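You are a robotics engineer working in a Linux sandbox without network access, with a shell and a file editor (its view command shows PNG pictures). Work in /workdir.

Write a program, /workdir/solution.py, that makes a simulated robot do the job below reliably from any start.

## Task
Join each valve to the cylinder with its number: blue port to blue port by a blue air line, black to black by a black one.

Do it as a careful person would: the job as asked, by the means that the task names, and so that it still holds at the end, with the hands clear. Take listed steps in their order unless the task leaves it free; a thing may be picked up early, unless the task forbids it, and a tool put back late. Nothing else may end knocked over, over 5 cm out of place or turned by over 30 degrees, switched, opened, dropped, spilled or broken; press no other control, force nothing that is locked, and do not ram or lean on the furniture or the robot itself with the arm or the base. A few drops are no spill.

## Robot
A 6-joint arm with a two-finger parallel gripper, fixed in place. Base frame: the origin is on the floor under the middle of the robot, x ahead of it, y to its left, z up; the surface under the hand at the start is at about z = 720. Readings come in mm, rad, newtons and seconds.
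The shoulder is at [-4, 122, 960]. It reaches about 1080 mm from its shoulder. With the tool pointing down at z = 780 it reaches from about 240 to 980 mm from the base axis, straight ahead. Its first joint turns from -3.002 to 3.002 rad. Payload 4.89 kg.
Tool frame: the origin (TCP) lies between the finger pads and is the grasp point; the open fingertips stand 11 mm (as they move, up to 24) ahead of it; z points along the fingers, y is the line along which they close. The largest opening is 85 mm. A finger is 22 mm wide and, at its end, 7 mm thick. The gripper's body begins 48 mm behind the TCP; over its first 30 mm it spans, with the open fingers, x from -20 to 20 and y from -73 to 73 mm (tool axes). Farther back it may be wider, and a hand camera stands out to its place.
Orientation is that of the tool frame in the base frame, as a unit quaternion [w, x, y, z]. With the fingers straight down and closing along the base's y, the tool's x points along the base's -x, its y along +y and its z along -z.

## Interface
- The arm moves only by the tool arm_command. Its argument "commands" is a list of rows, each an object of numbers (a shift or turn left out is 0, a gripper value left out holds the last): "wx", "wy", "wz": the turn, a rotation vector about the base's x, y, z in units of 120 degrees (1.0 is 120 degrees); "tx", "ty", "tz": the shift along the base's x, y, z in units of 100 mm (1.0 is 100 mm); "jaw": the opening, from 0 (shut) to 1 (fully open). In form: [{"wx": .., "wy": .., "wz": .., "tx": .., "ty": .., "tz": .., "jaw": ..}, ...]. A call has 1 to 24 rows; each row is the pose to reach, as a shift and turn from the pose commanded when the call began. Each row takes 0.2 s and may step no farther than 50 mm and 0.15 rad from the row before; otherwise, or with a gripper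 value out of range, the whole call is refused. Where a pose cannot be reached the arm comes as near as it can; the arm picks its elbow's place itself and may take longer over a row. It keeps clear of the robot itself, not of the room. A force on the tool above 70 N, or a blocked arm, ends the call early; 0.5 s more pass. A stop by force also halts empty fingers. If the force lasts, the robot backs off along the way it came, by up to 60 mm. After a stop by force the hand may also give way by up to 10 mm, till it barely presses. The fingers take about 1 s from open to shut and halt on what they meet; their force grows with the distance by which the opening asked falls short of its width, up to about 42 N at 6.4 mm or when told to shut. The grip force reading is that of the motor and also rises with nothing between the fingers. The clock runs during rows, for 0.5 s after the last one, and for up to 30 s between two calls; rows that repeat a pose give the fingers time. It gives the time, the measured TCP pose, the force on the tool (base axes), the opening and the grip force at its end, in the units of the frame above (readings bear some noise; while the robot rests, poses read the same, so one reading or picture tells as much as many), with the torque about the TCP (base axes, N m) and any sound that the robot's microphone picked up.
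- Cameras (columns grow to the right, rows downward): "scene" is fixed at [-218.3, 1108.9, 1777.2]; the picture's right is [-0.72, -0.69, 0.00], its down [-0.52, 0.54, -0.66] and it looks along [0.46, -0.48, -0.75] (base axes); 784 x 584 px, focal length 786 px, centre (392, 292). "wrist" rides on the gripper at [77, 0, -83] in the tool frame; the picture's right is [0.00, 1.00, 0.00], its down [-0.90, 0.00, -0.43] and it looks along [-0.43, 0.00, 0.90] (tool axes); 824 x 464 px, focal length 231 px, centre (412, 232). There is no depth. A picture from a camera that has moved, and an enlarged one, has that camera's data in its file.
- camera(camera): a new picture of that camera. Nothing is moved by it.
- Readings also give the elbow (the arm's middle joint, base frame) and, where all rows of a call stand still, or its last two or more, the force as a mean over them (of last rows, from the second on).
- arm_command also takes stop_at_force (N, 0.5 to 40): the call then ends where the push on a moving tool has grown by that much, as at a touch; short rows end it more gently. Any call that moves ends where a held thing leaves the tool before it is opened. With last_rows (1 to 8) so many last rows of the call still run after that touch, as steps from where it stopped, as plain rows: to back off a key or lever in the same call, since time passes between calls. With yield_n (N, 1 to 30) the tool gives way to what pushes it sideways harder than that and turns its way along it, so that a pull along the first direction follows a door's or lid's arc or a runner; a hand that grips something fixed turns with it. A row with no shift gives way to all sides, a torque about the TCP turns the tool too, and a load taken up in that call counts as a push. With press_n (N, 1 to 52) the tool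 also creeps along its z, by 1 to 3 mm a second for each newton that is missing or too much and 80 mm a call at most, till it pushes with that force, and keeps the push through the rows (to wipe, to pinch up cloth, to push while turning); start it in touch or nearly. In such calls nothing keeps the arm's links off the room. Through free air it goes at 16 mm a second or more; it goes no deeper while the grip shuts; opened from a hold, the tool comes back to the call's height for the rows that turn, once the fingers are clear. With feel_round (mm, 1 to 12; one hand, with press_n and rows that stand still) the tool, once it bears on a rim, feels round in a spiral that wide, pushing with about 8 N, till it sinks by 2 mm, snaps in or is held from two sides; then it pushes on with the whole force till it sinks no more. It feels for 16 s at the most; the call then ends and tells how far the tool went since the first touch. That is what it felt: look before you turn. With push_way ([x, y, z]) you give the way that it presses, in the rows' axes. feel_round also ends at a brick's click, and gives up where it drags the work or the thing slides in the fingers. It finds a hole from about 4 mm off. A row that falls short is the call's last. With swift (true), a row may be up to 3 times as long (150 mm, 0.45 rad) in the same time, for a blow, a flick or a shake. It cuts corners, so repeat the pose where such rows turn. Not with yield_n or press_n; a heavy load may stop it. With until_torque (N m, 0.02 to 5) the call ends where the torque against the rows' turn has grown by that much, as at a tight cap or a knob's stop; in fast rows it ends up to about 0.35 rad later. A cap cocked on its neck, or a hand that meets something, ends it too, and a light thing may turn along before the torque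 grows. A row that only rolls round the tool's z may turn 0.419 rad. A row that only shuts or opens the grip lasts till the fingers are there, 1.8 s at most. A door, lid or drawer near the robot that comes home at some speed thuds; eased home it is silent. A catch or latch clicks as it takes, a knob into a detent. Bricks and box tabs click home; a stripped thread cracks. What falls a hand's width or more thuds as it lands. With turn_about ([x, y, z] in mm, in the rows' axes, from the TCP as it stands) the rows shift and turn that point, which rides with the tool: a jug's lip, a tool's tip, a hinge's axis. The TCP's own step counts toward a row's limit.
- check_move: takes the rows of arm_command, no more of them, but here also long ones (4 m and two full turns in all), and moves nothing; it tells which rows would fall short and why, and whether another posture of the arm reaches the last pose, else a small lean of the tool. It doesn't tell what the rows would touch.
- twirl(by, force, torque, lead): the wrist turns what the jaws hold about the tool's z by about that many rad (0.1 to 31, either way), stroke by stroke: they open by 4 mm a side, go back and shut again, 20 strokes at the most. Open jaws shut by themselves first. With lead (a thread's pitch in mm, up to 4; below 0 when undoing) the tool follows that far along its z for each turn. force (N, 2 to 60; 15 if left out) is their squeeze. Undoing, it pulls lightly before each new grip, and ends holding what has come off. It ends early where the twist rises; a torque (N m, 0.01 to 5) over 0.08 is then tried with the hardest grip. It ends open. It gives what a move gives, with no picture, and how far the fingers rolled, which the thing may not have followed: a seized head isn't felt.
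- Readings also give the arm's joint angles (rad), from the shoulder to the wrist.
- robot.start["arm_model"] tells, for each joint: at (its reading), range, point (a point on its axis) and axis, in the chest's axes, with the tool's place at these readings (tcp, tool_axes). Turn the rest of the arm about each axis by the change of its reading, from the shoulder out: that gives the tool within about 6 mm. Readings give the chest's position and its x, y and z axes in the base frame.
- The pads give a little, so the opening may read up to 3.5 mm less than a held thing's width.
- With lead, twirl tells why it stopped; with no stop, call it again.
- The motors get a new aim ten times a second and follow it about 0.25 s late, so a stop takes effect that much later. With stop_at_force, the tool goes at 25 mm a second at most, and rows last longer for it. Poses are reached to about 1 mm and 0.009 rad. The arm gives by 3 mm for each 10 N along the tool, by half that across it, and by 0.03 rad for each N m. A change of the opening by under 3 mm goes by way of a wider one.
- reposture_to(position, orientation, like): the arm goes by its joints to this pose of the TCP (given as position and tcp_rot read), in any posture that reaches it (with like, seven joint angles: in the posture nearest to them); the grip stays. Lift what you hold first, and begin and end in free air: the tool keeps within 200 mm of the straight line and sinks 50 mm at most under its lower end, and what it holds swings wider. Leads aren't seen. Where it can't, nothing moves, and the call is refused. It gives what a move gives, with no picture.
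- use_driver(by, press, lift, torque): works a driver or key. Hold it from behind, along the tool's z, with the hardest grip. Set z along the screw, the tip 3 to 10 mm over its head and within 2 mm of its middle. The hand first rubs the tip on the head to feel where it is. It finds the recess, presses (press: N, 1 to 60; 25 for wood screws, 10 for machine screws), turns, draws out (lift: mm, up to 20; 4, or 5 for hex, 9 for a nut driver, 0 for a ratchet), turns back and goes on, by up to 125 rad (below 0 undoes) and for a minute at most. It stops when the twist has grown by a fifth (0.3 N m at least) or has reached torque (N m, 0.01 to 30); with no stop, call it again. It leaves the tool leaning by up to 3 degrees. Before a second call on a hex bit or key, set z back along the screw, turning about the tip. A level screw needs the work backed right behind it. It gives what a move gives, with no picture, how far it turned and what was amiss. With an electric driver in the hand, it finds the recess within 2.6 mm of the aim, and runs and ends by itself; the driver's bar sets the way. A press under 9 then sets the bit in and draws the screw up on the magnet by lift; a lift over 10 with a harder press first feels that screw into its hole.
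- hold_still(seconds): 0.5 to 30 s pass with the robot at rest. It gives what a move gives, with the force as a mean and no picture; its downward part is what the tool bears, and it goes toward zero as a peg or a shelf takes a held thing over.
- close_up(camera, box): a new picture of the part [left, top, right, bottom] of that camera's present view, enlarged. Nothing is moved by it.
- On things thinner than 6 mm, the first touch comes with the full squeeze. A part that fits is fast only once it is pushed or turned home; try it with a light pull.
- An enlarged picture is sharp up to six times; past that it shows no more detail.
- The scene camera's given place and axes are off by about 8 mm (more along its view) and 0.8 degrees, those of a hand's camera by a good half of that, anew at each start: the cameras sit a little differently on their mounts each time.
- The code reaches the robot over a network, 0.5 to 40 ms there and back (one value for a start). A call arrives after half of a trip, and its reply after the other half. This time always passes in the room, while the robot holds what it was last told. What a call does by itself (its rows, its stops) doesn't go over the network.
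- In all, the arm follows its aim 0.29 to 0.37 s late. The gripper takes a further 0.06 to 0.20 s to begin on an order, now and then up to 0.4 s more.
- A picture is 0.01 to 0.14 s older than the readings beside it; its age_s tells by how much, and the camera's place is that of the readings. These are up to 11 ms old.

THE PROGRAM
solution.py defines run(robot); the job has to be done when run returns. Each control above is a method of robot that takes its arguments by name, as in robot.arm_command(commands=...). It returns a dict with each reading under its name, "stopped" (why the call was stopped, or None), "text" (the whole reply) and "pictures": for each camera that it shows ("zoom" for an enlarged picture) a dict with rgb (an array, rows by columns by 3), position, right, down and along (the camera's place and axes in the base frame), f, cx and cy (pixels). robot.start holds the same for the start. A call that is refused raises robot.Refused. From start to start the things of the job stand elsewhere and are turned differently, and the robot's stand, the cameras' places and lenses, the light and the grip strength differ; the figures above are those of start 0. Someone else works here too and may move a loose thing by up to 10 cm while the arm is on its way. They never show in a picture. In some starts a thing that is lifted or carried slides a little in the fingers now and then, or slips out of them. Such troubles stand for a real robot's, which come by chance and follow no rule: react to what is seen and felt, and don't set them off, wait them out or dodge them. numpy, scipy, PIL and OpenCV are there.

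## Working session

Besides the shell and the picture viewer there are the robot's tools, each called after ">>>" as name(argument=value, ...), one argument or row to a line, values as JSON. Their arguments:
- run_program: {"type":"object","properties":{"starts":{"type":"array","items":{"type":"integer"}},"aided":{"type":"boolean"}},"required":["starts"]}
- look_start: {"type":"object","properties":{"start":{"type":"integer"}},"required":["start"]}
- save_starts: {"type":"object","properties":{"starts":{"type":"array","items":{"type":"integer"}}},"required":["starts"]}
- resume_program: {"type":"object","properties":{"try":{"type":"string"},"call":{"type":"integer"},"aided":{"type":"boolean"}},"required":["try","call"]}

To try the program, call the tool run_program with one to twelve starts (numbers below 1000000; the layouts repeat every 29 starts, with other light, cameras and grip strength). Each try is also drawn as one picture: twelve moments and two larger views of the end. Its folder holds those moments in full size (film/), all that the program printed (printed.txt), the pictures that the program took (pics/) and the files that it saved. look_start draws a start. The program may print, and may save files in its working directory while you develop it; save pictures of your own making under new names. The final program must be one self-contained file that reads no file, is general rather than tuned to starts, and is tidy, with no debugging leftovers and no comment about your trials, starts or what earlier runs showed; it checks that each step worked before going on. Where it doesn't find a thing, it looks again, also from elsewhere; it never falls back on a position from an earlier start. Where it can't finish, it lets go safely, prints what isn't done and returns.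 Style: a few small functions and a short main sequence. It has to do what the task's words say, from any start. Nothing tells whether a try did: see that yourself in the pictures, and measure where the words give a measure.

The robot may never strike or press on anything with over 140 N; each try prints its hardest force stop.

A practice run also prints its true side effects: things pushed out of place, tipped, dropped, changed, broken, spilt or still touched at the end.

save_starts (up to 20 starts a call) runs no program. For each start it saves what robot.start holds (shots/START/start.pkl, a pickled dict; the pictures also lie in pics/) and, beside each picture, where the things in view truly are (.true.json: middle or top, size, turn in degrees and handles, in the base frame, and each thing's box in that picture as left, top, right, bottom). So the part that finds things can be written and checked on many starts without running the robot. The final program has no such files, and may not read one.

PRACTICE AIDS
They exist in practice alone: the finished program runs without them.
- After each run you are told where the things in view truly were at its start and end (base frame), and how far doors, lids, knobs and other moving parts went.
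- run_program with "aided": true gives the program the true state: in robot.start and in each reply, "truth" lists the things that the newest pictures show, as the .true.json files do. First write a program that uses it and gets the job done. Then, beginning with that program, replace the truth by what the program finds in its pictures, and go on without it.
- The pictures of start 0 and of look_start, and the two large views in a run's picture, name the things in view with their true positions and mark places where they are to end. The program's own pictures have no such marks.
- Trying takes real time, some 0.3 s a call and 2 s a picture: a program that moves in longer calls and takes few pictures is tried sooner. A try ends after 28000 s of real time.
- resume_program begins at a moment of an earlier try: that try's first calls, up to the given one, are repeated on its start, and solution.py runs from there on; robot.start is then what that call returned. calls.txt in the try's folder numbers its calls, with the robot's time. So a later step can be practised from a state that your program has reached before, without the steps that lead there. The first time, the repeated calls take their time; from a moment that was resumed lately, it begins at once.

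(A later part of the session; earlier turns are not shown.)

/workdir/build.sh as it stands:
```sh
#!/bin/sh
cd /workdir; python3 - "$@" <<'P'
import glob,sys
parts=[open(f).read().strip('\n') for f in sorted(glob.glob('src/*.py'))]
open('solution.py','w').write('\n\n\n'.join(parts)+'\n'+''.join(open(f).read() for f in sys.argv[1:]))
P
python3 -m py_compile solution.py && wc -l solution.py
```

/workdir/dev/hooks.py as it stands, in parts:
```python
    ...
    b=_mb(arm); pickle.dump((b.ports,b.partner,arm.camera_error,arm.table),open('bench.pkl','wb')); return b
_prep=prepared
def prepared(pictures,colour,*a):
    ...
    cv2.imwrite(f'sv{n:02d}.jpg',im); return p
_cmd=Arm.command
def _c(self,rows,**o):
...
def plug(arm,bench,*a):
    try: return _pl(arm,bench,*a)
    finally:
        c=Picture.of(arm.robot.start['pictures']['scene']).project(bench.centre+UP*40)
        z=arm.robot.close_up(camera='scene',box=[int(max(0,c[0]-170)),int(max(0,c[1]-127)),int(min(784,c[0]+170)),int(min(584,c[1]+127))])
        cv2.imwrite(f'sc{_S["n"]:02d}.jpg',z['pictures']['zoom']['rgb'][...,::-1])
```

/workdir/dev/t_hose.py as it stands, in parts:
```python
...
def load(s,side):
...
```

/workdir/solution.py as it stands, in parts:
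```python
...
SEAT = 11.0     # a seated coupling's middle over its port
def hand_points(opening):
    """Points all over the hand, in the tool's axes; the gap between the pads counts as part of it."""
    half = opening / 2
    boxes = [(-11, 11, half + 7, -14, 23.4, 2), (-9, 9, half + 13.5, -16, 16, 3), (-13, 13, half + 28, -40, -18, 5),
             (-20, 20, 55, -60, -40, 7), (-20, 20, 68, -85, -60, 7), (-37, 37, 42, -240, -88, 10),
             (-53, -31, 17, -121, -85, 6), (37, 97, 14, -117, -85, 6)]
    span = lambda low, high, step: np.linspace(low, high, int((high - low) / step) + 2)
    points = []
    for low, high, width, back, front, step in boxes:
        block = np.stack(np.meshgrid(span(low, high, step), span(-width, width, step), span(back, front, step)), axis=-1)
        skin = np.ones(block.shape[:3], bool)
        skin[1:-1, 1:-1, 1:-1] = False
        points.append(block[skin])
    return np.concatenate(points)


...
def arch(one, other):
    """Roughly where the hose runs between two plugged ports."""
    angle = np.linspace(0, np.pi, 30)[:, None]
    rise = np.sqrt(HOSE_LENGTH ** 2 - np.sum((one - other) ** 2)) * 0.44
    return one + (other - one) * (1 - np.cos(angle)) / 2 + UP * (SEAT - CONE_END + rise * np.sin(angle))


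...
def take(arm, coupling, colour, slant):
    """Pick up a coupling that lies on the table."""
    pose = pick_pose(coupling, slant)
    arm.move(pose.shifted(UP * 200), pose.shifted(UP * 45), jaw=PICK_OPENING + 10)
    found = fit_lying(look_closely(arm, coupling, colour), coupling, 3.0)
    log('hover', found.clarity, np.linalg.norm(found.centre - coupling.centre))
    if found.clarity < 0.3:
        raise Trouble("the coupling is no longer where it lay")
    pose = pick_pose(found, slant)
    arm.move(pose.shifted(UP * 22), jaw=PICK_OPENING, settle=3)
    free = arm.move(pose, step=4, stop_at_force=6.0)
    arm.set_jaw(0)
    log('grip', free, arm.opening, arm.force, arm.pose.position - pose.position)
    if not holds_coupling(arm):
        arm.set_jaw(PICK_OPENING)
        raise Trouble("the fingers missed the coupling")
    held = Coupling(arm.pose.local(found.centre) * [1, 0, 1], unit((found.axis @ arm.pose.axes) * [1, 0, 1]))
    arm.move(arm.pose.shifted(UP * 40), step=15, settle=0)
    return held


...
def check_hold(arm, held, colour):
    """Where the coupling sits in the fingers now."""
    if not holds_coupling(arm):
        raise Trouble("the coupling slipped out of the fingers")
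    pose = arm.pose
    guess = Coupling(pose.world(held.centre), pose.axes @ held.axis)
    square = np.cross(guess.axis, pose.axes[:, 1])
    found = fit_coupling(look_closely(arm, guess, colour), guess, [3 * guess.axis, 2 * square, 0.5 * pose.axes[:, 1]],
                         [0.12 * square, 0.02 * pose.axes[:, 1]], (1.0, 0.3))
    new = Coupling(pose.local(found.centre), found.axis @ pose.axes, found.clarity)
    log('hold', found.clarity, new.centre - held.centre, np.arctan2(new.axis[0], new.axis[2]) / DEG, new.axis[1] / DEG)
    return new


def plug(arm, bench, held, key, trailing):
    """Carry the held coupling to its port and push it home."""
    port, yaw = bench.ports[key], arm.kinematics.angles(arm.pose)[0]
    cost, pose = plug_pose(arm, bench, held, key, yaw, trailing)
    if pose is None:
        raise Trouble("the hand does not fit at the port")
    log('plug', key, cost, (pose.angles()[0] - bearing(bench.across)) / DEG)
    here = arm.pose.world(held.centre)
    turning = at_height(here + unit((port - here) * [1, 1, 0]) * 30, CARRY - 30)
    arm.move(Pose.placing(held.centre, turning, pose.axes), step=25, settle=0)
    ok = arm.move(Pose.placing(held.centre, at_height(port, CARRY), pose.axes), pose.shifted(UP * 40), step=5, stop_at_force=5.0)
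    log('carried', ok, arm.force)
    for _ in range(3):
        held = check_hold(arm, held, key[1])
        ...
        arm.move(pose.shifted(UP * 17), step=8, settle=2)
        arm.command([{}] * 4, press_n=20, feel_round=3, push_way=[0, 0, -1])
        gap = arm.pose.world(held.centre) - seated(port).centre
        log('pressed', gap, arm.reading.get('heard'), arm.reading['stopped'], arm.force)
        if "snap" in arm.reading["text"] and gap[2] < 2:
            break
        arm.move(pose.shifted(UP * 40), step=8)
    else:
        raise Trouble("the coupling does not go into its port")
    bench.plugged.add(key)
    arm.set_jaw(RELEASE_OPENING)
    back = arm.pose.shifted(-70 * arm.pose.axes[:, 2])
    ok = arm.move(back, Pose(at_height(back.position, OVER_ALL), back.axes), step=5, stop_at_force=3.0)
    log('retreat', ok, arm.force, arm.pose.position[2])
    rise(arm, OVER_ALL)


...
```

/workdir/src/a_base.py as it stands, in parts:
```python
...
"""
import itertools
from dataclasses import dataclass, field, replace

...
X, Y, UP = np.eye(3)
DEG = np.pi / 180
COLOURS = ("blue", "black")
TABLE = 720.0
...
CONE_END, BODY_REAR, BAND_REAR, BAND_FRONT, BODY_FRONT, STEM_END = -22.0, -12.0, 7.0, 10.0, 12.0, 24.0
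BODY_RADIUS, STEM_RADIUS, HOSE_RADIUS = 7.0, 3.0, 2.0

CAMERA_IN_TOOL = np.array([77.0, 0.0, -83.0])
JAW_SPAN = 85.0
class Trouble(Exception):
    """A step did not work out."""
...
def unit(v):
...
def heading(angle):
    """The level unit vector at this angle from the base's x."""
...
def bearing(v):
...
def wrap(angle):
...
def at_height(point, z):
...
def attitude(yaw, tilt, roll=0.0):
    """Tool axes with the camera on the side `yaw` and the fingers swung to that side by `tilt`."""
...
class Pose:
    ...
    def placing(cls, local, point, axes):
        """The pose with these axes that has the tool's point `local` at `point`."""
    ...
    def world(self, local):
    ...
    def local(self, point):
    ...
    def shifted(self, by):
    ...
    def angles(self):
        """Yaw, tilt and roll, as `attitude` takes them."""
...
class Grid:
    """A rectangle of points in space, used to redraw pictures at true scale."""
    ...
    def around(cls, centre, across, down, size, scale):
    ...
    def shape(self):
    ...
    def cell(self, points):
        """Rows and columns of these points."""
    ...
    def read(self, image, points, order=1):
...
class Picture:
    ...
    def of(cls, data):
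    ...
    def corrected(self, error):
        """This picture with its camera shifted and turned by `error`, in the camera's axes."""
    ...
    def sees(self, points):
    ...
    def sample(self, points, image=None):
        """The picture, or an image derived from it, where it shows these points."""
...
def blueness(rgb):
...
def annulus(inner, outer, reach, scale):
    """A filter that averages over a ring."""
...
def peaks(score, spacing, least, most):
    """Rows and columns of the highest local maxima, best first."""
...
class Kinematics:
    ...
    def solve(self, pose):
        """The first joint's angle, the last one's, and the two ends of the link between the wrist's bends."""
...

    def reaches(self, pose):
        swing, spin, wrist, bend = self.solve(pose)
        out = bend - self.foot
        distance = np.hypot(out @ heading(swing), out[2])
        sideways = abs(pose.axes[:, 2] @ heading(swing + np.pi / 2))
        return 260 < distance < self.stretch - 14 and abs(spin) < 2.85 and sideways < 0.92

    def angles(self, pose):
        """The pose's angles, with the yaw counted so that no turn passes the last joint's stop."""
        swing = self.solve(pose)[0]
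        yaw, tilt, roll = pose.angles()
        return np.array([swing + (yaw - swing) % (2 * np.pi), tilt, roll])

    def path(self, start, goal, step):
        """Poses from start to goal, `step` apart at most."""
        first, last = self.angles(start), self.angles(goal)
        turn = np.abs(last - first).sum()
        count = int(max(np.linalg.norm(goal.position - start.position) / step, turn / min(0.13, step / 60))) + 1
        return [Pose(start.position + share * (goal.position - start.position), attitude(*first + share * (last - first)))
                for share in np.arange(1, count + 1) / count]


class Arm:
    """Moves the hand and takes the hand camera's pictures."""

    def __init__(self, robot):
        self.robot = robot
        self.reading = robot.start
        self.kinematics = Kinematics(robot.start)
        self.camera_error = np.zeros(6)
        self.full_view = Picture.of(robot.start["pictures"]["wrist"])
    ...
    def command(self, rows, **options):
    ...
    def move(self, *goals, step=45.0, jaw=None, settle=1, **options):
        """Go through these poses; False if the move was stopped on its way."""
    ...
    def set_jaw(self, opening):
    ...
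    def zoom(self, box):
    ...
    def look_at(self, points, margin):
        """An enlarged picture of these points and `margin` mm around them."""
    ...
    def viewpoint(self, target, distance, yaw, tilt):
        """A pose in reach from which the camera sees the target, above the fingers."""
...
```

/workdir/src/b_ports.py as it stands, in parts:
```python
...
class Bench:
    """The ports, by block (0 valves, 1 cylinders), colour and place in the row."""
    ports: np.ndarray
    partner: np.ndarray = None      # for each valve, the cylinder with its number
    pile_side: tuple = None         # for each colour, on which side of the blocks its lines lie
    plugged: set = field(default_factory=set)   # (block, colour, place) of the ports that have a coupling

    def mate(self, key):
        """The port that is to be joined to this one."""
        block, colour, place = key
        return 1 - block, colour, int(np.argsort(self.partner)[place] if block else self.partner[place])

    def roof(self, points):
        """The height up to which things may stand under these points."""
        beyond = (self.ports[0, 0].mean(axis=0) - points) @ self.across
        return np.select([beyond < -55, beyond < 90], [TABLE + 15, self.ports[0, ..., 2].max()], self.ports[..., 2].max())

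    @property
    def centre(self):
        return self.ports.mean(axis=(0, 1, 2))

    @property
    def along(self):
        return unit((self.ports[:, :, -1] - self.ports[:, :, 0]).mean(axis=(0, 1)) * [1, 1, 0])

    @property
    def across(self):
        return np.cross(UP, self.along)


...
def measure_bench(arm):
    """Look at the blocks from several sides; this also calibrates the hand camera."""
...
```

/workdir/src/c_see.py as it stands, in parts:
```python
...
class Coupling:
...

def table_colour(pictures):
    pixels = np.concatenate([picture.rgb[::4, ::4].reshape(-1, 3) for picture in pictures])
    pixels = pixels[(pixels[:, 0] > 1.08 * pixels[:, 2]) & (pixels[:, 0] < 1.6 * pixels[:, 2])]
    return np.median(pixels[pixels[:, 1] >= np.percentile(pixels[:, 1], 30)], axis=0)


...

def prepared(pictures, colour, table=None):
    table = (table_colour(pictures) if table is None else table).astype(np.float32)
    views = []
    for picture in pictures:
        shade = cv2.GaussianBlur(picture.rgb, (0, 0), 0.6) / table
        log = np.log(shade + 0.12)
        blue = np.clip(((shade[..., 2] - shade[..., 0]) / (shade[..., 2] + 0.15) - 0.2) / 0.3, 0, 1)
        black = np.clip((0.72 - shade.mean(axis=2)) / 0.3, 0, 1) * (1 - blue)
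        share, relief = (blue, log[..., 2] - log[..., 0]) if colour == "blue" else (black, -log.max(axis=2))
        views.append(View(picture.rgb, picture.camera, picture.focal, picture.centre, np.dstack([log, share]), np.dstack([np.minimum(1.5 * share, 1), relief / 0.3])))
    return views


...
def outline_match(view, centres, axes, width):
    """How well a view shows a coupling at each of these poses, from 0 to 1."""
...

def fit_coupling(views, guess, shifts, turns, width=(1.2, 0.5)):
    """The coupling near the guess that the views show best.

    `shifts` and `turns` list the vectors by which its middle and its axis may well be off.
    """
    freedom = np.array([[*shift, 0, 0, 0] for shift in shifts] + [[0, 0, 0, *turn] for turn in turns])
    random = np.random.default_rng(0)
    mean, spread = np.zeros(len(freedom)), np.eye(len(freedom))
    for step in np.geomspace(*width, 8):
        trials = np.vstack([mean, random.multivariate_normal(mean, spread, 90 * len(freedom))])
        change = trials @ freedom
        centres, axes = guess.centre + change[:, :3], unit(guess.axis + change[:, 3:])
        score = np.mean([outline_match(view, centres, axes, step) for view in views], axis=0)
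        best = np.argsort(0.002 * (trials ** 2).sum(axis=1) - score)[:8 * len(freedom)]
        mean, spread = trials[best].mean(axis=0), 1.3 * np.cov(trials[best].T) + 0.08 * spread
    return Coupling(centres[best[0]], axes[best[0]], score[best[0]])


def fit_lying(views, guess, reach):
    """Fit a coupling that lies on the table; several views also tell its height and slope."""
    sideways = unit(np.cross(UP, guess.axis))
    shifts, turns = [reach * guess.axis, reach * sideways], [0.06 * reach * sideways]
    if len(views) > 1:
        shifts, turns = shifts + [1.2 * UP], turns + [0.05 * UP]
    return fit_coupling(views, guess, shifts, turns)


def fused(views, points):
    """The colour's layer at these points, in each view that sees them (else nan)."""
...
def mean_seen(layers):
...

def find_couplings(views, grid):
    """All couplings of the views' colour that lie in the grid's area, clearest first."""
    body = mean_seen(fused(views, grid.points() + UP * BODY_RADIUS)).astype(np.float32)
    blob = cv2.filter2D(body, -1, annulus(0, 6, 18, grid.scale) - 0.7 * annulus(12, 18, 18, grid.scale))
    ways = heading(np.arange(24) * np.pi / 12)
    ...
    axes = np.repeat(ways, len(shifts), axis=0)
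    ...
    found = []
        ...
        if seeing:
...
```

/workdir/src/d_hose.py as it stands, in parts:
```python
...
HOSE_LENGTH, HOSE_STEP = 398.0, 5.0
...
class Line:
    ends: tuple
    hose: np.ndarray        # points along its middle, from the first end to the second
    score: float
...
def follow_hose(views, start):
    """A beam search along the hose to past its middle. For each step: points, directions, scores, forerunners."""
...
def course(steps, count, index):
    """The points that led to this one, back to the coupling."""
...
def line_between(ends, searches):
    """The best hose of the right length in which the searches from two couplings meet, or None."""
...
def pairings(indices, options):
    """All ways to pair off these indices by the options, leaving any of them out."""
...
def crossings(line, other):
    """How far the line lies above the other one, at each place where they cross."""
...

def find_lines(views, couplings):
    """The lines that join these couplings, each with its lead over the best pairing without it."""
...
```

View /workdir/dev/v.png

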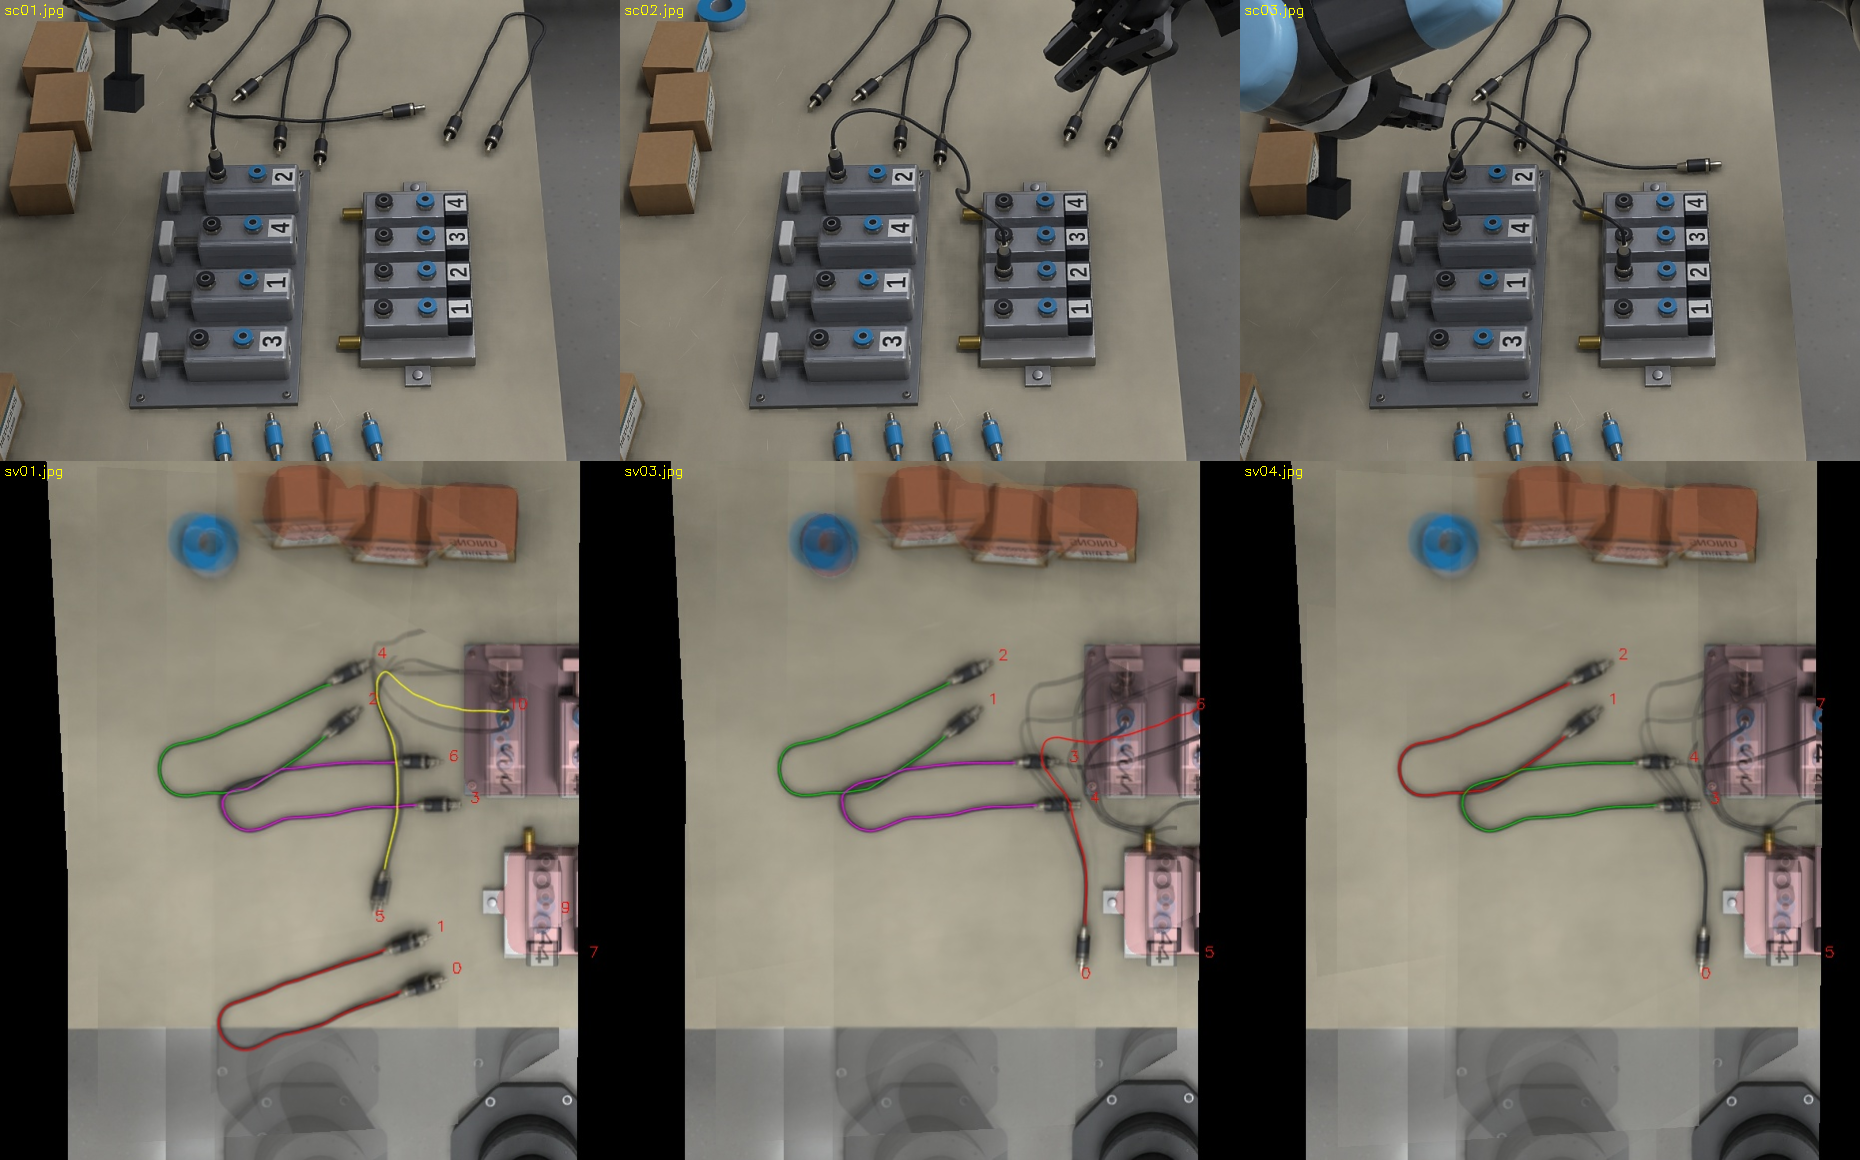

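```bash
cd /workdir; for s in 0 9 10 17 21 25 7 14; do stat -c '%y %n' runs/010_start$s/solution.py runs/010_start$s/survey.pkl runs/010_start$s/film.png | cut -c12-19,36-; done; echo; stat -c '%y %n' runs/012_start0/*.pkl runs/012_start0/sc*.jpg runs/012_start0/film.png runs/012_start0/solution.py | sort | cut -c12-19,36-; ls -l --time-style=full-iso runs/012_start0/pics/*.png | awk '{print substr($7,1,8)}' | tr '\n' ' '; python3 -c "
import pickle;m=pickle.load(open('shots/0/start.pkl','rb'))['arm_model'];print(m['range'])"; nproc
```

```text
19:46:04 runs/010_start0/solution.py
19:47:06 runs/010_start0/survey.pkl
00:00:00 runs/010_start0/film.png
19:46:41 runs/010_start9/solution.py
19:47:36 runs/010_start9/survey.pkl
00:00:00 runs/010_start9/film.png
19:46:45 runs/010_start10/solution.py
19:47:38 runs/010_start10/survey.pkl
00:00:00 runs/010_start10/film.png
19:46:02 runs/010_start17/solution.py
19:47:03 runs/010_start17/survey.pkl
00:00:00 runs/010_start17/film.png
19:46:04 runs/010_start21/solution.py
19:47:05 runs/010_start21/survey.pkl
00:00:00 runs/010_start21/film.png
19:46:04 runs/010_start25/solution.py
19:47:06 runs/010_start25/survey.pkl
00:00:00 runs/010_start25/film.png
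19:46:38 runs/010_start7/solution.py
19:47:31 runs/010_start7/survey.pkl
00:00:00 runs/010_start7/film.png
19:46:45 runs/010_start14/solution.py
19:47:37 runs/010_start14/survey.pkl
00:00:00 runs/010_start14/film.png

00:00:00 runs/012_start0/film.png
20:10:54 runs/012_start0/solution.py
20:11:21 runs/012_start0/bench.pkl
20:11:43 runs/012_start0/sv00.pkl
20:12:57 runs/012_start0/sc01.jpg
20:13:27 runs/012_start0/sv01.pkl
20:14:33 runs/012_start0/sc02.jpg
20:14:53 runs/012_start0/sv02.pkl
20:15:53 runs/012_start0/sc03.jpg
20:16:22 runs/012_start0/sv03.pkl
20:16:59 runs/012_start0/sv04.pkl
00:00:00 00:00:00 00:00:00 00:00:00 00:00:00 00:00:00 00:00:00 00:00:00 00:00:00 00:00:00 00:00:00 00:00:00 00:00:00 00:00:00 00:00:00 00:00:00 00:00:00 00:00:00 00:00:00 00:00:00 00:00:00 00:00:00 00:00:00 00:00:00 00:00:00 00:00:00 00:00:00 00:00:00 00:00:00 00:00:00 00:00:00 00:00:00 00:00:00 00:00:00 00:00:00 00:00:00 00:00:00 00:00:00 00:00:00 00:00:00 00:00:00 00:00:00 00:00:00 00:00:00 00:00:00 00:00:00 00:00:00 00:00:00 00:00:00 00:00:00 00:00:00 00:00:00 00:00:00 00:00:00 00:00:00 00:00:00 00:00:00 00:00:00 00:00:00 [[-2.96706, 2.96706], [-1.65806, 1.95477], [0.0, 0.0], [0.03491, 2.86234], [-1.15192, 4.76475], [-2.96706, 2.96706], [-3.05433, 3.05433]]
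2
```

```bash
cd /workdir && python3 - <<'E'
s=open('src/a_base.py').read()
old=s[s.index("    def reaches(self, pose):"):s.index("    def angles(self, pose):\n        \"\"\"The pose's angles")]
new='''    def overreach(self, pose):
        swing, _, _, bend = self.solve(pose)
        return np.hypot((bend - self.foot) @ heading(swing), bend[2] - self.foot[2]) - (self.stretch - 14)

    def reaches(self, pose):
        swing, spin, _, bend = self.solve(pose)
        sideways = abs(pose.axes[:, 2] @ heading(swing + np.pi / 2))
        return -560 < self.overreach(pose) < 0 and abs(spin) < 2.93 and sideways < 0.92 and bend[2] > TABLE + 130

    def drawn_in(self, pose):
        """The pose, brought towards the robot if it is too far out."""
        for _ in range(3):
            pose = pose.shifted(-max(0.0, self.overreach(pose) - 6) * heading(bearing(pose.position)))
        return pose

'''
s=s.replace(old,new)
old=s[s.index("        count = int(max(np.linalg.norm(goal.position"):s.index("class Arm:")]
new='''        count = int(max(np.linalg.norm(goal.position - start.position) / step, turn / min(0.14, step / 60))) + 1
        while True:
            shares = np.arange(1, count + 1)[:, None] / count
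            places = zip(start.position + shares * (goal.position - start.position), first + shares * (last - first))
            poses = [self.drawn_in(Pose(position, attitude(*angles))) for position, angles in places]
            if np.linalg.norm(np.diff([pose.position for pose in [self.drawn_in(start), *poses]], axis=0), axis=1).max() < 47:
                return poses
            count += 2


'''
s=s.replace(old,new)
s=s.replace("import itertools\n","import functools\nimport itertools\n")
open('src/a_base.py','w').write(s)

s=open('src/b_ports.py').read()
s=s.replace('''    pile_side: tuple = None         # for each colour, on which side of the blocks its lines lie
''','')
s=s.replace('''    @property
    def centre(self):''','''    def relief(self, points):
        """The height of the blocks over the table if they reach to these points, or else inf."""
        ports = self.ports.reshape(-1, 3)
        distance, nearest = cKDTree(ports[:, :2]).query(points[..., :2])
        in_line = np.abs((points - ports[nearest]) @ self.along) < 22
        return np.where(distance > 85, np.inf, np.where(in_line, ports[nearest, 2] - TABLE, 24.0))

    @property
    def centre(self):''')
open('src/b_ports.py','w').write(s)

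s=open('src/c_see.py').read()
old=s[s.index("    @property\n    def lies_flat"):s.index("def table_colour")]
s=s.replace(old,'''    def distance(self, points, rear, front):
        """How far these points are from a stretch of the axis."""
        along = np.clip((points - self.centre) @ self.axis, rear, front)
        return np.linalg.norm(points - self.at(along), axis=-1)

    def settled(self):
        """The coupling laid flat on the table, unless it is plainly raised."""
        if self.centre[2] > TABLE + BODY_RADIUS + 2 or abs(self.axis[2]) > 0.14:
            return self
        return replace(self, centre=at_height(self.centre, TABLE + BODY_RADIUS), axis=heading(bearing(self.axis)))


''')
s=s.replace("def prepared(pictures, colour, table=None):\n    table = (table_colour(pictures) if table is None else table).astype(np.float32)\n","def prepared(pictures, colour, table):\n")
s=s.replace("def fit_coupling(views, guess, shifts, turns, width=(1.2, 0.5)):","def fit_coupling(views, guess, shifts, turns, widths):")
s=s.replace("for step in np.geomspace(*width, 8):","for step in widths:").replace("90 * len(freedom)","60 * len(freedom)").replace("[:8 * len(freedom)]","[:6 * len(freedom)]")
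s=s.replace("may well be off.\n","may well be off,\n    `widths` over how many mm the edges are judged, round by round.\n")
s=s.replace("return fit_coupling(views, guess, shifts, turns)","return fit_coupling(views, guess, shifts, turns, np.geomspace(1.2, 0.6, 6))")
s=s.replace("shifts + [1.2 * UP], turns + [0.05 * UP]","shifts + [1.5 * UP], turns + [0.08 * UP]")
old=s[s.index("def find_couplings"):]
new='''def resting_poses():
    """Offsets and axes of couplings that lie flat around a point, or stand on their stems."""
    poses = []
    for way, pitch in itertools.product(heading(np.arange(24) * np.pi / 12), np.array([0, 20, 45]) * DEG):
        lift = max(0.0, STEM_END * np.sin(pitch) + STEM_RADIUS - BODY_RADIUS)
        poses += [(along * way + lift * UP, way * np.cos(pitch) - UP * np.sin(pitch)) for along in (-1, 1, 3, 5)]
    return np.moveaxis(poses, 1, 0)


def find_couplings(views, grid, floor):
    """All couplings of the views' colour that rest on `floor`, a map of heights with nan where none may be."""
    points = grid.points() + UP * (np.nan_to_num(floor)[..., None] + BODY_RADIUS)
    body = mean_seen(fused(views, points)).astype(np.float32)
    blob = cv2.filter2D(body, -1, annulus(0, 6, 18, grid.scale) - 0.7 * annulus(12, 18, 18, grid.scale))
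    offsets, axes = resting_poses()
    couplings = []
    for row, column in peaks(blob * np.isfinite(floor), int(9 * grid.scale), 0.3, 20):
        point = points[row, column]
        seeing = [view for view in views if view.sees(point + 20 * axes).all()]
        if len(seeing) < 2 or any(other.distance(point, CONE_END, STEM_END) < 8 for other in couplings):
            continue
        score = np.mean([outline_match(view, point + offsets, axes, 1.4) for view in seeing], axis=0)
        if score.max() > 0.2:
            found = fit_lying(seeing, Coupling(point + offsets[score.argmax()], axes[score.argmax()]), 1.5)
            if found.clarity > 0.27 and all(np.linalg.norm(found.centre - other.centre) > 11 for other in couplings):
                couplings.append(found.settled())
    return couplings
'''
s=s.replace(old,new)
open('src/c_see.py','w').write(s)

s=open('src/d_hose.py').read()
old=s[s.index("def find_lines"):]
new='''def loose_line(end, steps):
    """The hose behind a coupling for as far as it is plain to see, or None if it has none."""
    count = np.argmax([scores.max() - 0.35 * count for count, (_, _, scores, _) in enumerate(steps)])
    scores = steps[count][2]
    return Line((end, None), np.array(list(course(steps, count, scores.argmax()))[::-1]), scores.max() / count) if count > 10 else None


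def find_lines(views, couplings):
    """The lines that these couplings belong to; a whole line gets its lead over the best pairing without it."""
    searches = [follow_hose(views, coupling) for coupling in couplings]
    options = {(i, k): line_between((couplings[i], couplings[k]), (searches[i], searches[k]))
               for i, k in itertools.combinations(range(len(couplings)), 2)}
    options = {pair: line for pair, line in options.items() if line is not None and line.score > 0.3}
    shared = {(one, other): np.mean(cKDTree(options[one].hose).query(options[other].hose)[0] < 3)
              for one, other in itertools.combinations(options, 2)}

    def worth(pairs):
        return sum(options[pair].score - 0.2 for pair in pairs) - 0.6 * sum(map(shared.get, itertools.combinations(pairs, 2)))

    ranked = sorted(pairings(list(range(len(couplings))), options), key=worth, reverse=True)
    best = ranked[0]
    lines = [replace(options[pair], lead=worth(best) - worth(next(pairs for pairs in ranked if pair not in pairs))) for pair in best]
    single = [loose_line(couplings[i], searches[i]) for i in range(len(couplings)) if not any(i in pair for pair in best)]
    return lines + [line for line in single if line is not None]
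'''
s=s.replace(old,new).replace("    ends: tuple\n","    ends: tuple             # two couplings; the second is None where the hose was lost from sight\n").replace("[:160]","[:130]")
open('src/d_hose.py','w').write(s)
E
cat > src/e_pile.py <<'E'
# ---------------------------------------------------------------- the pile of lines

TALL = 58.0     # the height taken for anything on the table that is neither a line nor a block

# Where the camera aims (towards the robot, away from the blocks) and the hand's tilt in degrees.
PILE_VIEWS = [(150, 170, -8), (0, 190, -16), (-150, 170, -8), (-150, 370, 16), (0, 340, 22), (150, 370, 16)]
CLEAR_VIEW = [206, 24, 618, 256]    # the part of the hand camera's picture above the fingers


@dataclass
class Pile:
    """The loose lines of one colour and what lies around them."""
    lines: list
    grid: Grid
    fixed: np.ndarray       # the height over the table of all that must not be touched
    hoses: np.ndarray       # where hoses lie on the table
    room: np.ndarray        # how far it is to the table's edge or to a fixed thing

    @property
    def couplings(self):
        return [end for line in self.lines for end in line.ends if end is not None]

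    def burden(self, line):
        """At how many places this line may lie under another one."""
        return sum(height < 1.0 for other in self.lines if other is not line for height in crossings(line, other))


def map_table(views, grid, bench):
    """An empty pile with its maps. The grid's rows run towards the robot."""
    points = grid.points()
    bare = np.zeros(grid.shape, bool)
    for view in views:
        red, green, blue, _ = np.moveaxis(cv2.GaussianBlur(view.sample(points, view.layers), (0, 0), 1.2), 2, 0)
        bare |= view.sees(points) & (np.abs(blue - red) < 0.07) & (np.abs(green - red) < 0.05) & (np.abs(green) < 0.45)
    disc = lambda radius: (annulus(0, radius, radius, grid.scale) > 0).astype(np.uint8)
    bare = cv2.morphologyEx(bare.astype(np.uint8), cv2.MORPH_OPEN, disc(3))
    tall = cv2.morphologyEx(1 - bare, cv2.MORPH_OPEN, disc(14)) > 0
    edge = np.nonzero(bare.mean(axis=1) > 0.3)[0].max() - 3
    tall[edge:] = True
    room = ndimage.distance_transform_edt(~tall) / grid.scale
    tall[edge:] = False
    fixed = np.zeros(grid.shape)
    fixed[tall] = np.minimum(TALL, bench.relief(points[tall]))
    for key in bench.plugged:
        fixed[np.linalg.norm((points - bench.ports[key])[..., :2], axis=2) < 10] = bench.ports[key][2] + SEAT - CONE_END - TABLE
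    return Pile([], grid, fixed, mean_seen(fused(views, points + UP * HOSE_RADIUS)) > 0.6, room)


def photograph_pile(arm, bench, outward):
    pictures = []
    for across, out, tilt in PILE_VIEWS:
        target = at_height(bench.centre + across * bench.across + out * outward, TABLE)
        arm.move(arm.viewpoint(target, 390, bearing(-outward), tilt * DEG), jaw=JAW_SPAN, settle=0)
        pictures.append(arm.zoom(CLEAR_VIEW))
    return pictures


def photograph_around(arm, target, yaws, tilt):
    pictures = []
    for yaw in yaws:
        arm.move(arm.viewpoint(target, 380, yaw, tilt), jaw=JAW_SPAN, settle=0)
        pictures.append(arm.zoom(CLEAR_VIEW))
    return pictures


def read_pile(views, bench, outward, anchors=()):
    """The lines on one side of the blocks; `anchors` are plugged couplings whose hoses may lead there."""
    grid = Grid.around(at_height(bench.centre + 290 * outward, TABLE), bench.along, bench.across, (640, 700), 1.0)
    pile = map_table(views, grid, bench)
    couplings = find_couplings(views, grid, np.where(ndimage.minimum_filter(pile.fixed, 15) > 0, np.nan, 0.0))
    lines = find_lines(views, couplings[:10] + list(anchors))
    return replace(pile, lines=[line for line in lines if all(line.ends[0] is not anchor for anchor in anchors)])
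E
cat > src/f_plan.py <<'E'
# ---------------------------------------------------------------- where the hand fits

PAD_HALF_WIDTH, PAD_END = 11.0, 23.4
OPENING = 24.0
FLAT = 32 * DEG     # the least angle between fingers and coupling at which the hand clears the table


@functools.cache
def hand_points(opening):
    """Points all over the hand, in the tool's axes; the gap between the pads counts as part of it."""
    half = opening / 2
    boxes = [(-PAD_HALF_WIDTH, PAD_HALF_WIDTH, half + 7, -14, PAD_END, 2), (-9, 9, half + 13.5, -16, 16, 3),
             (-13, 13, half + 28, -40, -18, 5), (-20, 20, 55, -60, -40, 7), (-20, 20, 68, -85, -60, 7),
             (-37, 37, 42, -240, -88, 10), (-53, -31, 17, -121, -85, 6), (37, 97, 14, -117, -85, 6)]
    span = lambda low, high, step: np.linspace(low, high, int((high - low) / step) + 2)
    points = []
    for low, high, width, back, front, step in boxes:
        block = np.stack(np.meshgrid(span(low, high, step), span(-width, width, step), span(back, front, step)), axis=-1)
        skin = np.ones(block.shape[:3], bool)
        skin[1:-1, 1:-1, 1:-1] = False
        points.append(block[skin])
    return np.concatenate(points)


@functools.cache
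def in_fingers(slant):
    """Where a lying coupling comes to sit in the tool's axes, if the fingers meet its axis at this angle."""
    forward, up = np.array([np.sin(slant), 0, np.cos(slant)]), np.array([np.cos(slant), 0, -np.sin(slant)])
    pad = np.mgrid[-PAD_HALF_WIDTH:PAD_HALF_WIDTH:89j, 0:1, 0:PAD_END:95j].reshape(3, -1).T
    chord = pad[np.abs(pad @ up - (pad @ up).min() - 5.2) < 0.2]
    return Coupling(chord.mean(axis=0) + 2 * forward, forward)


def slant_of(held):
    return np.arctan2(held.axis[0], held.axis[2])


def holding(held, coupling, yaw):
    """The pose, with about this yaw, that brings a held coupling to the place of another one."""
    rough = attitude(yaw, np.arccos(-coupling.axis[2]) - slant_of(held))
    now = rough @ held.axis
    turn = np.cross(now, coupling.axis) / np.sinc(np.arccos(np.clip(now @ coupling.axis, -1, 1)) / np.pi)
    return Pose.placing(held.centre, coupling.centre, Rotation.from_rotvec(turn).as_matrix() @ rough)


@dataclass
class Grip:
    """A way to take a lying coupling. With a skew, the fingers turn it as they shut."""
    coupling: Coupling
    slant: float = FLAT
    skew: float = 0.0
    cost: float = 0.0
    direct: bool = True     # whether it can go into its port as it is taken

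    @property
    def opening(self):
        return round(OPENING + 25 * abs(self.skew))

    @property
    def pose(self):
        yaw, rise = bearing(self.coupling.axis) + self.skew, self.coupling.axis[2]
        turned = Coupling(self.coupling.centre, heading(yaw) * np.sqrt(1 - rise ** 2) + rise * UP)
        return holding(in_fingers(self.slant), turned, yaw)


def clutter(arm, pile, grip, own):
    """A cost for what the hand meets when it comes down for this grip; `own` is the coupling to be taken."""
    pose = grip.pose
    if not all(arm.kinematics.reaches(pose.shifted(UP * lift)) for lift in (0, 45)):
        return np.inf
    points = pose.world(hand_points(grip.opening))
    points = points[points[:, 2] < TABLE + 90]
    height, fixed = points[:, 2] - TABLE, pile.grid.read(pile.fixed, points, 0)
    if height.min() < 0 or (height < fixed + 4)[fixed > 0].any():
        return np.inf
    cost = 0.0
    for other in pile.couplings:
        if other is not own:
            level = np.column_stack([points[:, :2], np.maximum(points[:, 2], other.centre[2])])
            room = min(other.distance(level, -8, 8).min() - BODY_RADIUS, other.distance(level, CONE_END, STEM_END - 2).min() - 4)
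            cost += max(0.0, 1.5 - room) ** 2 / 2
    lowest = points[(height < 2 * HOSE_RADIUS + 1) & (grip.coupling.distance(points, -60, STEM_END) > BODY_RADIUS + 3)]
    return cost + 12 * pile.grid.read(pile.hoses, lowest, 0).sum() / max(len(lowest), 20)


def best_grip(arm, bench, pile, coupling, key, trailing):
    """The cheapest way to take this coupling to a port, or None."""
    options = []
    for slant, skew in itertools.product([32, 40, 48, 62, 76, 90, 105, 120], [0, 15, -15, 35, -35]):
        grip = Grip(coupling, slant * DEG, skew * DEG)
        cost = clutter(arm, pile, grip, coupling) + abs(skew) / 12 + (abs(skew) > 20) * 4
        options.append(replace(grip, cost=cost + 6 + abs(slant - 76) / 60, direct=False))
        if slant < 50 and abs(skew) < 20:
            options.append(replace(grip, cost=cost + (slant - 32) / 16))
    for grip in sorted(options, key=lambda grip: grip.cost):
        if grip.cost < np.inf and (not grip.direct or plug_pose(arm, bench, in_fingers(grip.slant), key, 0.0, trailing)):
            return grip
    return None


def staging_place(arm, pile, coupling, held, tether):
    """A free place near by, where a held coupling can be laid down and taken again with the hand low."""
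    places = pile.grid.points()[::15, ::15][pile.room[::15, ::15] > 40] + UP * BODY_RADIUS
    turns = np.arange(-120, 121, 20) * DEG
    yaws = bearing(coupling.axis) + turns
    costs = np.linalg.norm(places - coupling.centre, axis=1)[:, None] / 50 + np.abs(turns) / 0.7
    if tether is not None:
        costs += np.maximum(0, np.linalg.norm(places[:, None] - 60 * heading(yaws) - tether, axis=2) - 250) / 10
    for index in np.argsort(costs, axis=None)[:2500]:
        place = Coupling(places[index // len(yaws)], heading(yaws[index % len(yaws)]))
        if pile.grid.read(pile.hoses, place.at(np.arange(-30.0, 28, 2)), 0).any():
            continue
        if all(clutter(arm, pile, Grip(place, slant), coupling) < 0.5 for slant in (FLAT, slant_of(held))):
            return place
    raise Trouble("there is no free place to take the coupling anew")


def landing_place(pile, port):
    """Open table near the port, for the end that hangs from a lifted line."""
    free = np.minimum(ndimage.distance_transform_edt(~pile.hoses) / pile.grid.scale, 60)
    points = pile.grid.points()
    worth = free + 2 * np.minimum(pile.room, 95) - 0.3 * np.linalg.norm(points - port, axis=2)
    return points[np.unravel_index(worth.argmax(), worth.shape)]


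def seated(port):
    return Coupling(port + SEAT * UP, -UP)


def arch(one, other):
    """Roughly where the hose runs between two plugged ports."""
    angle = np.linspace(0, np.pi, 30)[:, None]
    rise = np.sqrt(HOSE_LENGTH ** 2 - np.sum((one - other) ** 2)) * 0.4
    return one + (other - one) * (1 - np.cos(angle)) / 2 + UP * (SEAT - CONE_END + rise * np.sin(angle))


def plug_pose(arm, bench, held, key, yaw, trailing):
    """The best pose that seats the held coupling in a port, or None.

    `yaw` is the hand's yaw at which the hose isn't twisted, `trailing` a point that the hose runs to.
    """
    port, others = bench.ports[key], bench.plugged - {key, bench.mate(key)}
    hoses = np.reshape([arch(bench.ports[other], bench.ports[bench.mate(other)]) for other in others if other[0] == 0], (-1, 3))
    hand = hand_points(OPENING)
    best = np.inf, None
    for lean in np.arange(0, 360, 10) * DEG:
        pose = holding(held, seated(port), lean)
        points = pose.world(hand[hand[:, 2] < -15])
        if not all(arm.kinematics.reaches(pose.shifted(UP * lift)) for lift in (-6, 50)) or (points[:, 2] < bench.roof(points) + 6).any():
            continue
        if any(seated(bench.ports[other]).distance(points, CONE_END, 0).min() < BODY_RADIUS + 4 for other in bench.plugged - {key}):
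            continue
        cost = 0.6 * abs(arm.kinematics.angles(pose)[0] - yaw) + 3 * max(0.0, heading(lean) @ unit((trailing - port) * [1, 1, 0]) + 0.1)
        if len(hoses):
            distance, nearest = cKDTree(points[:, :2]).query(hoses[:, :2], k=12)
            under = np.where(distance < 8, points[nearest, 2], np.inf).min(axis=1)
            cost += np.clip((hoses[:, 2] - under) / 30, 0, 1) @ np.exp((port[2] + 40 - hoses[:, 2]) / 60)
            cost += 4 * np.exp(-(np.linalg.norm((hoses - pose.world(CAMERA_IN_TOOL))[:, :2], axis=1).min() / 40) ** 2)
        best = min(best, (cost, pose), key=lambda option: option[0])
    return best[1]
E
cat > src/g_act.py <<'E'
# ---------------------------------------------------------------- handling

OVER_ALL = TABLE + 280      # the hand passes over the plugged hoses at this height
CARRY = TABLE + 180         # a coupling is carried at this height
DANGLE = TABLE + 450        # held at this height, a line hangs free


def close_view(arm, guess, colour):
    return prepared([arm.look_at(guess.at(np.array([CONE_END, STEM_END])), 14)], COLOURS[colour], arm.table)


def holds_coupling(arm):
    return 11.5 < arm.opening < 15.0


def carry(arm, *goals, **options):
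    """Move with a coupling in the fingers; False if a force stopped the move."""
    arrived = arm.move(*goals, **options)
    if arm.opening < 9:
        raise Trouble("the coupling slipped out of the fingers")
    return arrived


def withdraw(arm):
    """Open the fingers and take the hand up, without tugging at a hose."""
    arm.set_jaw(OPENING + 2)
    start = arm.pose
    back = start.shifted(-60 * start.axes[:, 2])
    ok = arm.move(back, Pose(at_height(back.position, max(OVER_ALL - 40, back.position[2])), back.axes), step=10, settle=0, stop_at_force=3.0)
    log('retreat', ok, arm.force, arm.pose.position[2])
    rise(arm)


def rise(arm):
    pose = arm.pose
    if pose.position[2] < OVER_ALL - 5:
        arm.move(Pose(at_height(pose.position, OVER_ALL), pose.axes), settle=0)


def check_hold(arm, held, colour):
    """Where the coupling sits in the fingers now."""
    pose = arm.pose
    guess = Coupling(pose.world(held.centre), pose.axes @ held.axis)
    square, closing = np.cross(guess.axis, pose.axes[:, 1]), pose.axes[:, 1]
    found = fit_coupling(close_view(arm, guess, colour), guess, [3 * guess.axis, 2 * square, 0.5 * closing],
                         [0.12 * square, 0.02 * closing], np.geomspace(1.2, 0.3, 10))
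    new = Coupling(pose.local(found.centre), found.axis @ pose.axes, found.clarity)
    log('hold', found.clarity, new.centre - held.centre, slant_of(new) / DEG, new.axis[1] / DEG)
    return new


def shut_on(arm, coupling):
    """Shut the fingers on a coupling; where it then sits in them."""
    arm.set_jaw(0)
    log('grip', arm.opening, arm.force)
    if arm.opening < 11.5:
        raise Trouble("the fingers missed the coupling")
    return Coupling(arm.pose.local(coupling.centre) * [1, 0, 1], unit((coupling.axis @ arm.pose.axes) * [1, 0, 1]))


def take(arm, grip, colour):
    """Grip a coupling that lies on the table, after a last look at it."""
    arm.move(grip.pose.shifted(UP * 220), grip.pose.shifted(UP * 42), jaw=grip.opening + 8)
    found = fit_lying(close_view(arm, grip.coupling, colour), grip.coupling, 3.0)
    log('hover', found.clarity, np.linalg.norm(found.centre - grip.coupling.centre))
    if found.clarity < 0.36:
        raise Trouble("the coupling is no longer where it lay")
    grip = replace(grip, coupling=found)
    arm.move(grip.pose.shifted(UP * 22), jaw=grip.opening, settle=0)
    arm.move(grip.pose, step=4, stop_at_force=6.0)
    return shut_on(arm, found)


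def take_anew(arm, held, place, colour):
    """Lay the held coupling down and grip it again with the hand low over its hose."""
    pose = holding(held, place, bearing(place.axis))
    carry(arm, arm.pose.shifted(UP * 30), pose.shifted(UP * 30), step=15)
    if not holds_coupling(arm):
        carry(arm, pose.shifted(UP * 3), step=5, stop_at_force=4.0)
        raise Trouble("the coupling is held askew")
    held = check_hold(arm, held, colour)
    carry(arm, holding(held, place, bearing(place.axis)).shifted(UP * 0.5), step=5, stop_at_force=4.0)
    arm.set_jaw(18)
    slants = np.linspace(slant_of(held), FLAT, 6)
    arm.move(*[Grip(place, slant).pose.shifted(UP) for slant in slants], step=8)
    found = fit_lying(close_view(arm, place, colour), place, 2.0)
    log('caged', found.clarity, found.centre - place.centre)
    if found.clarity < 0.3:
        raise Trouble("the coupling did not stay where it was laid")
    arm.move(Grip(found).pose, step=4, stop_at_force=6.0)
    return shut_on(arm, found)


def pull_free(arm, held, landing):
    """Lift the line until it hangs free, and let its other end down on open table."""
    start = arm.pose
    level = unit(start.axes @ held.axis * [1, 1, 0])
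    over = Coupling(landing + 30 * level, level)
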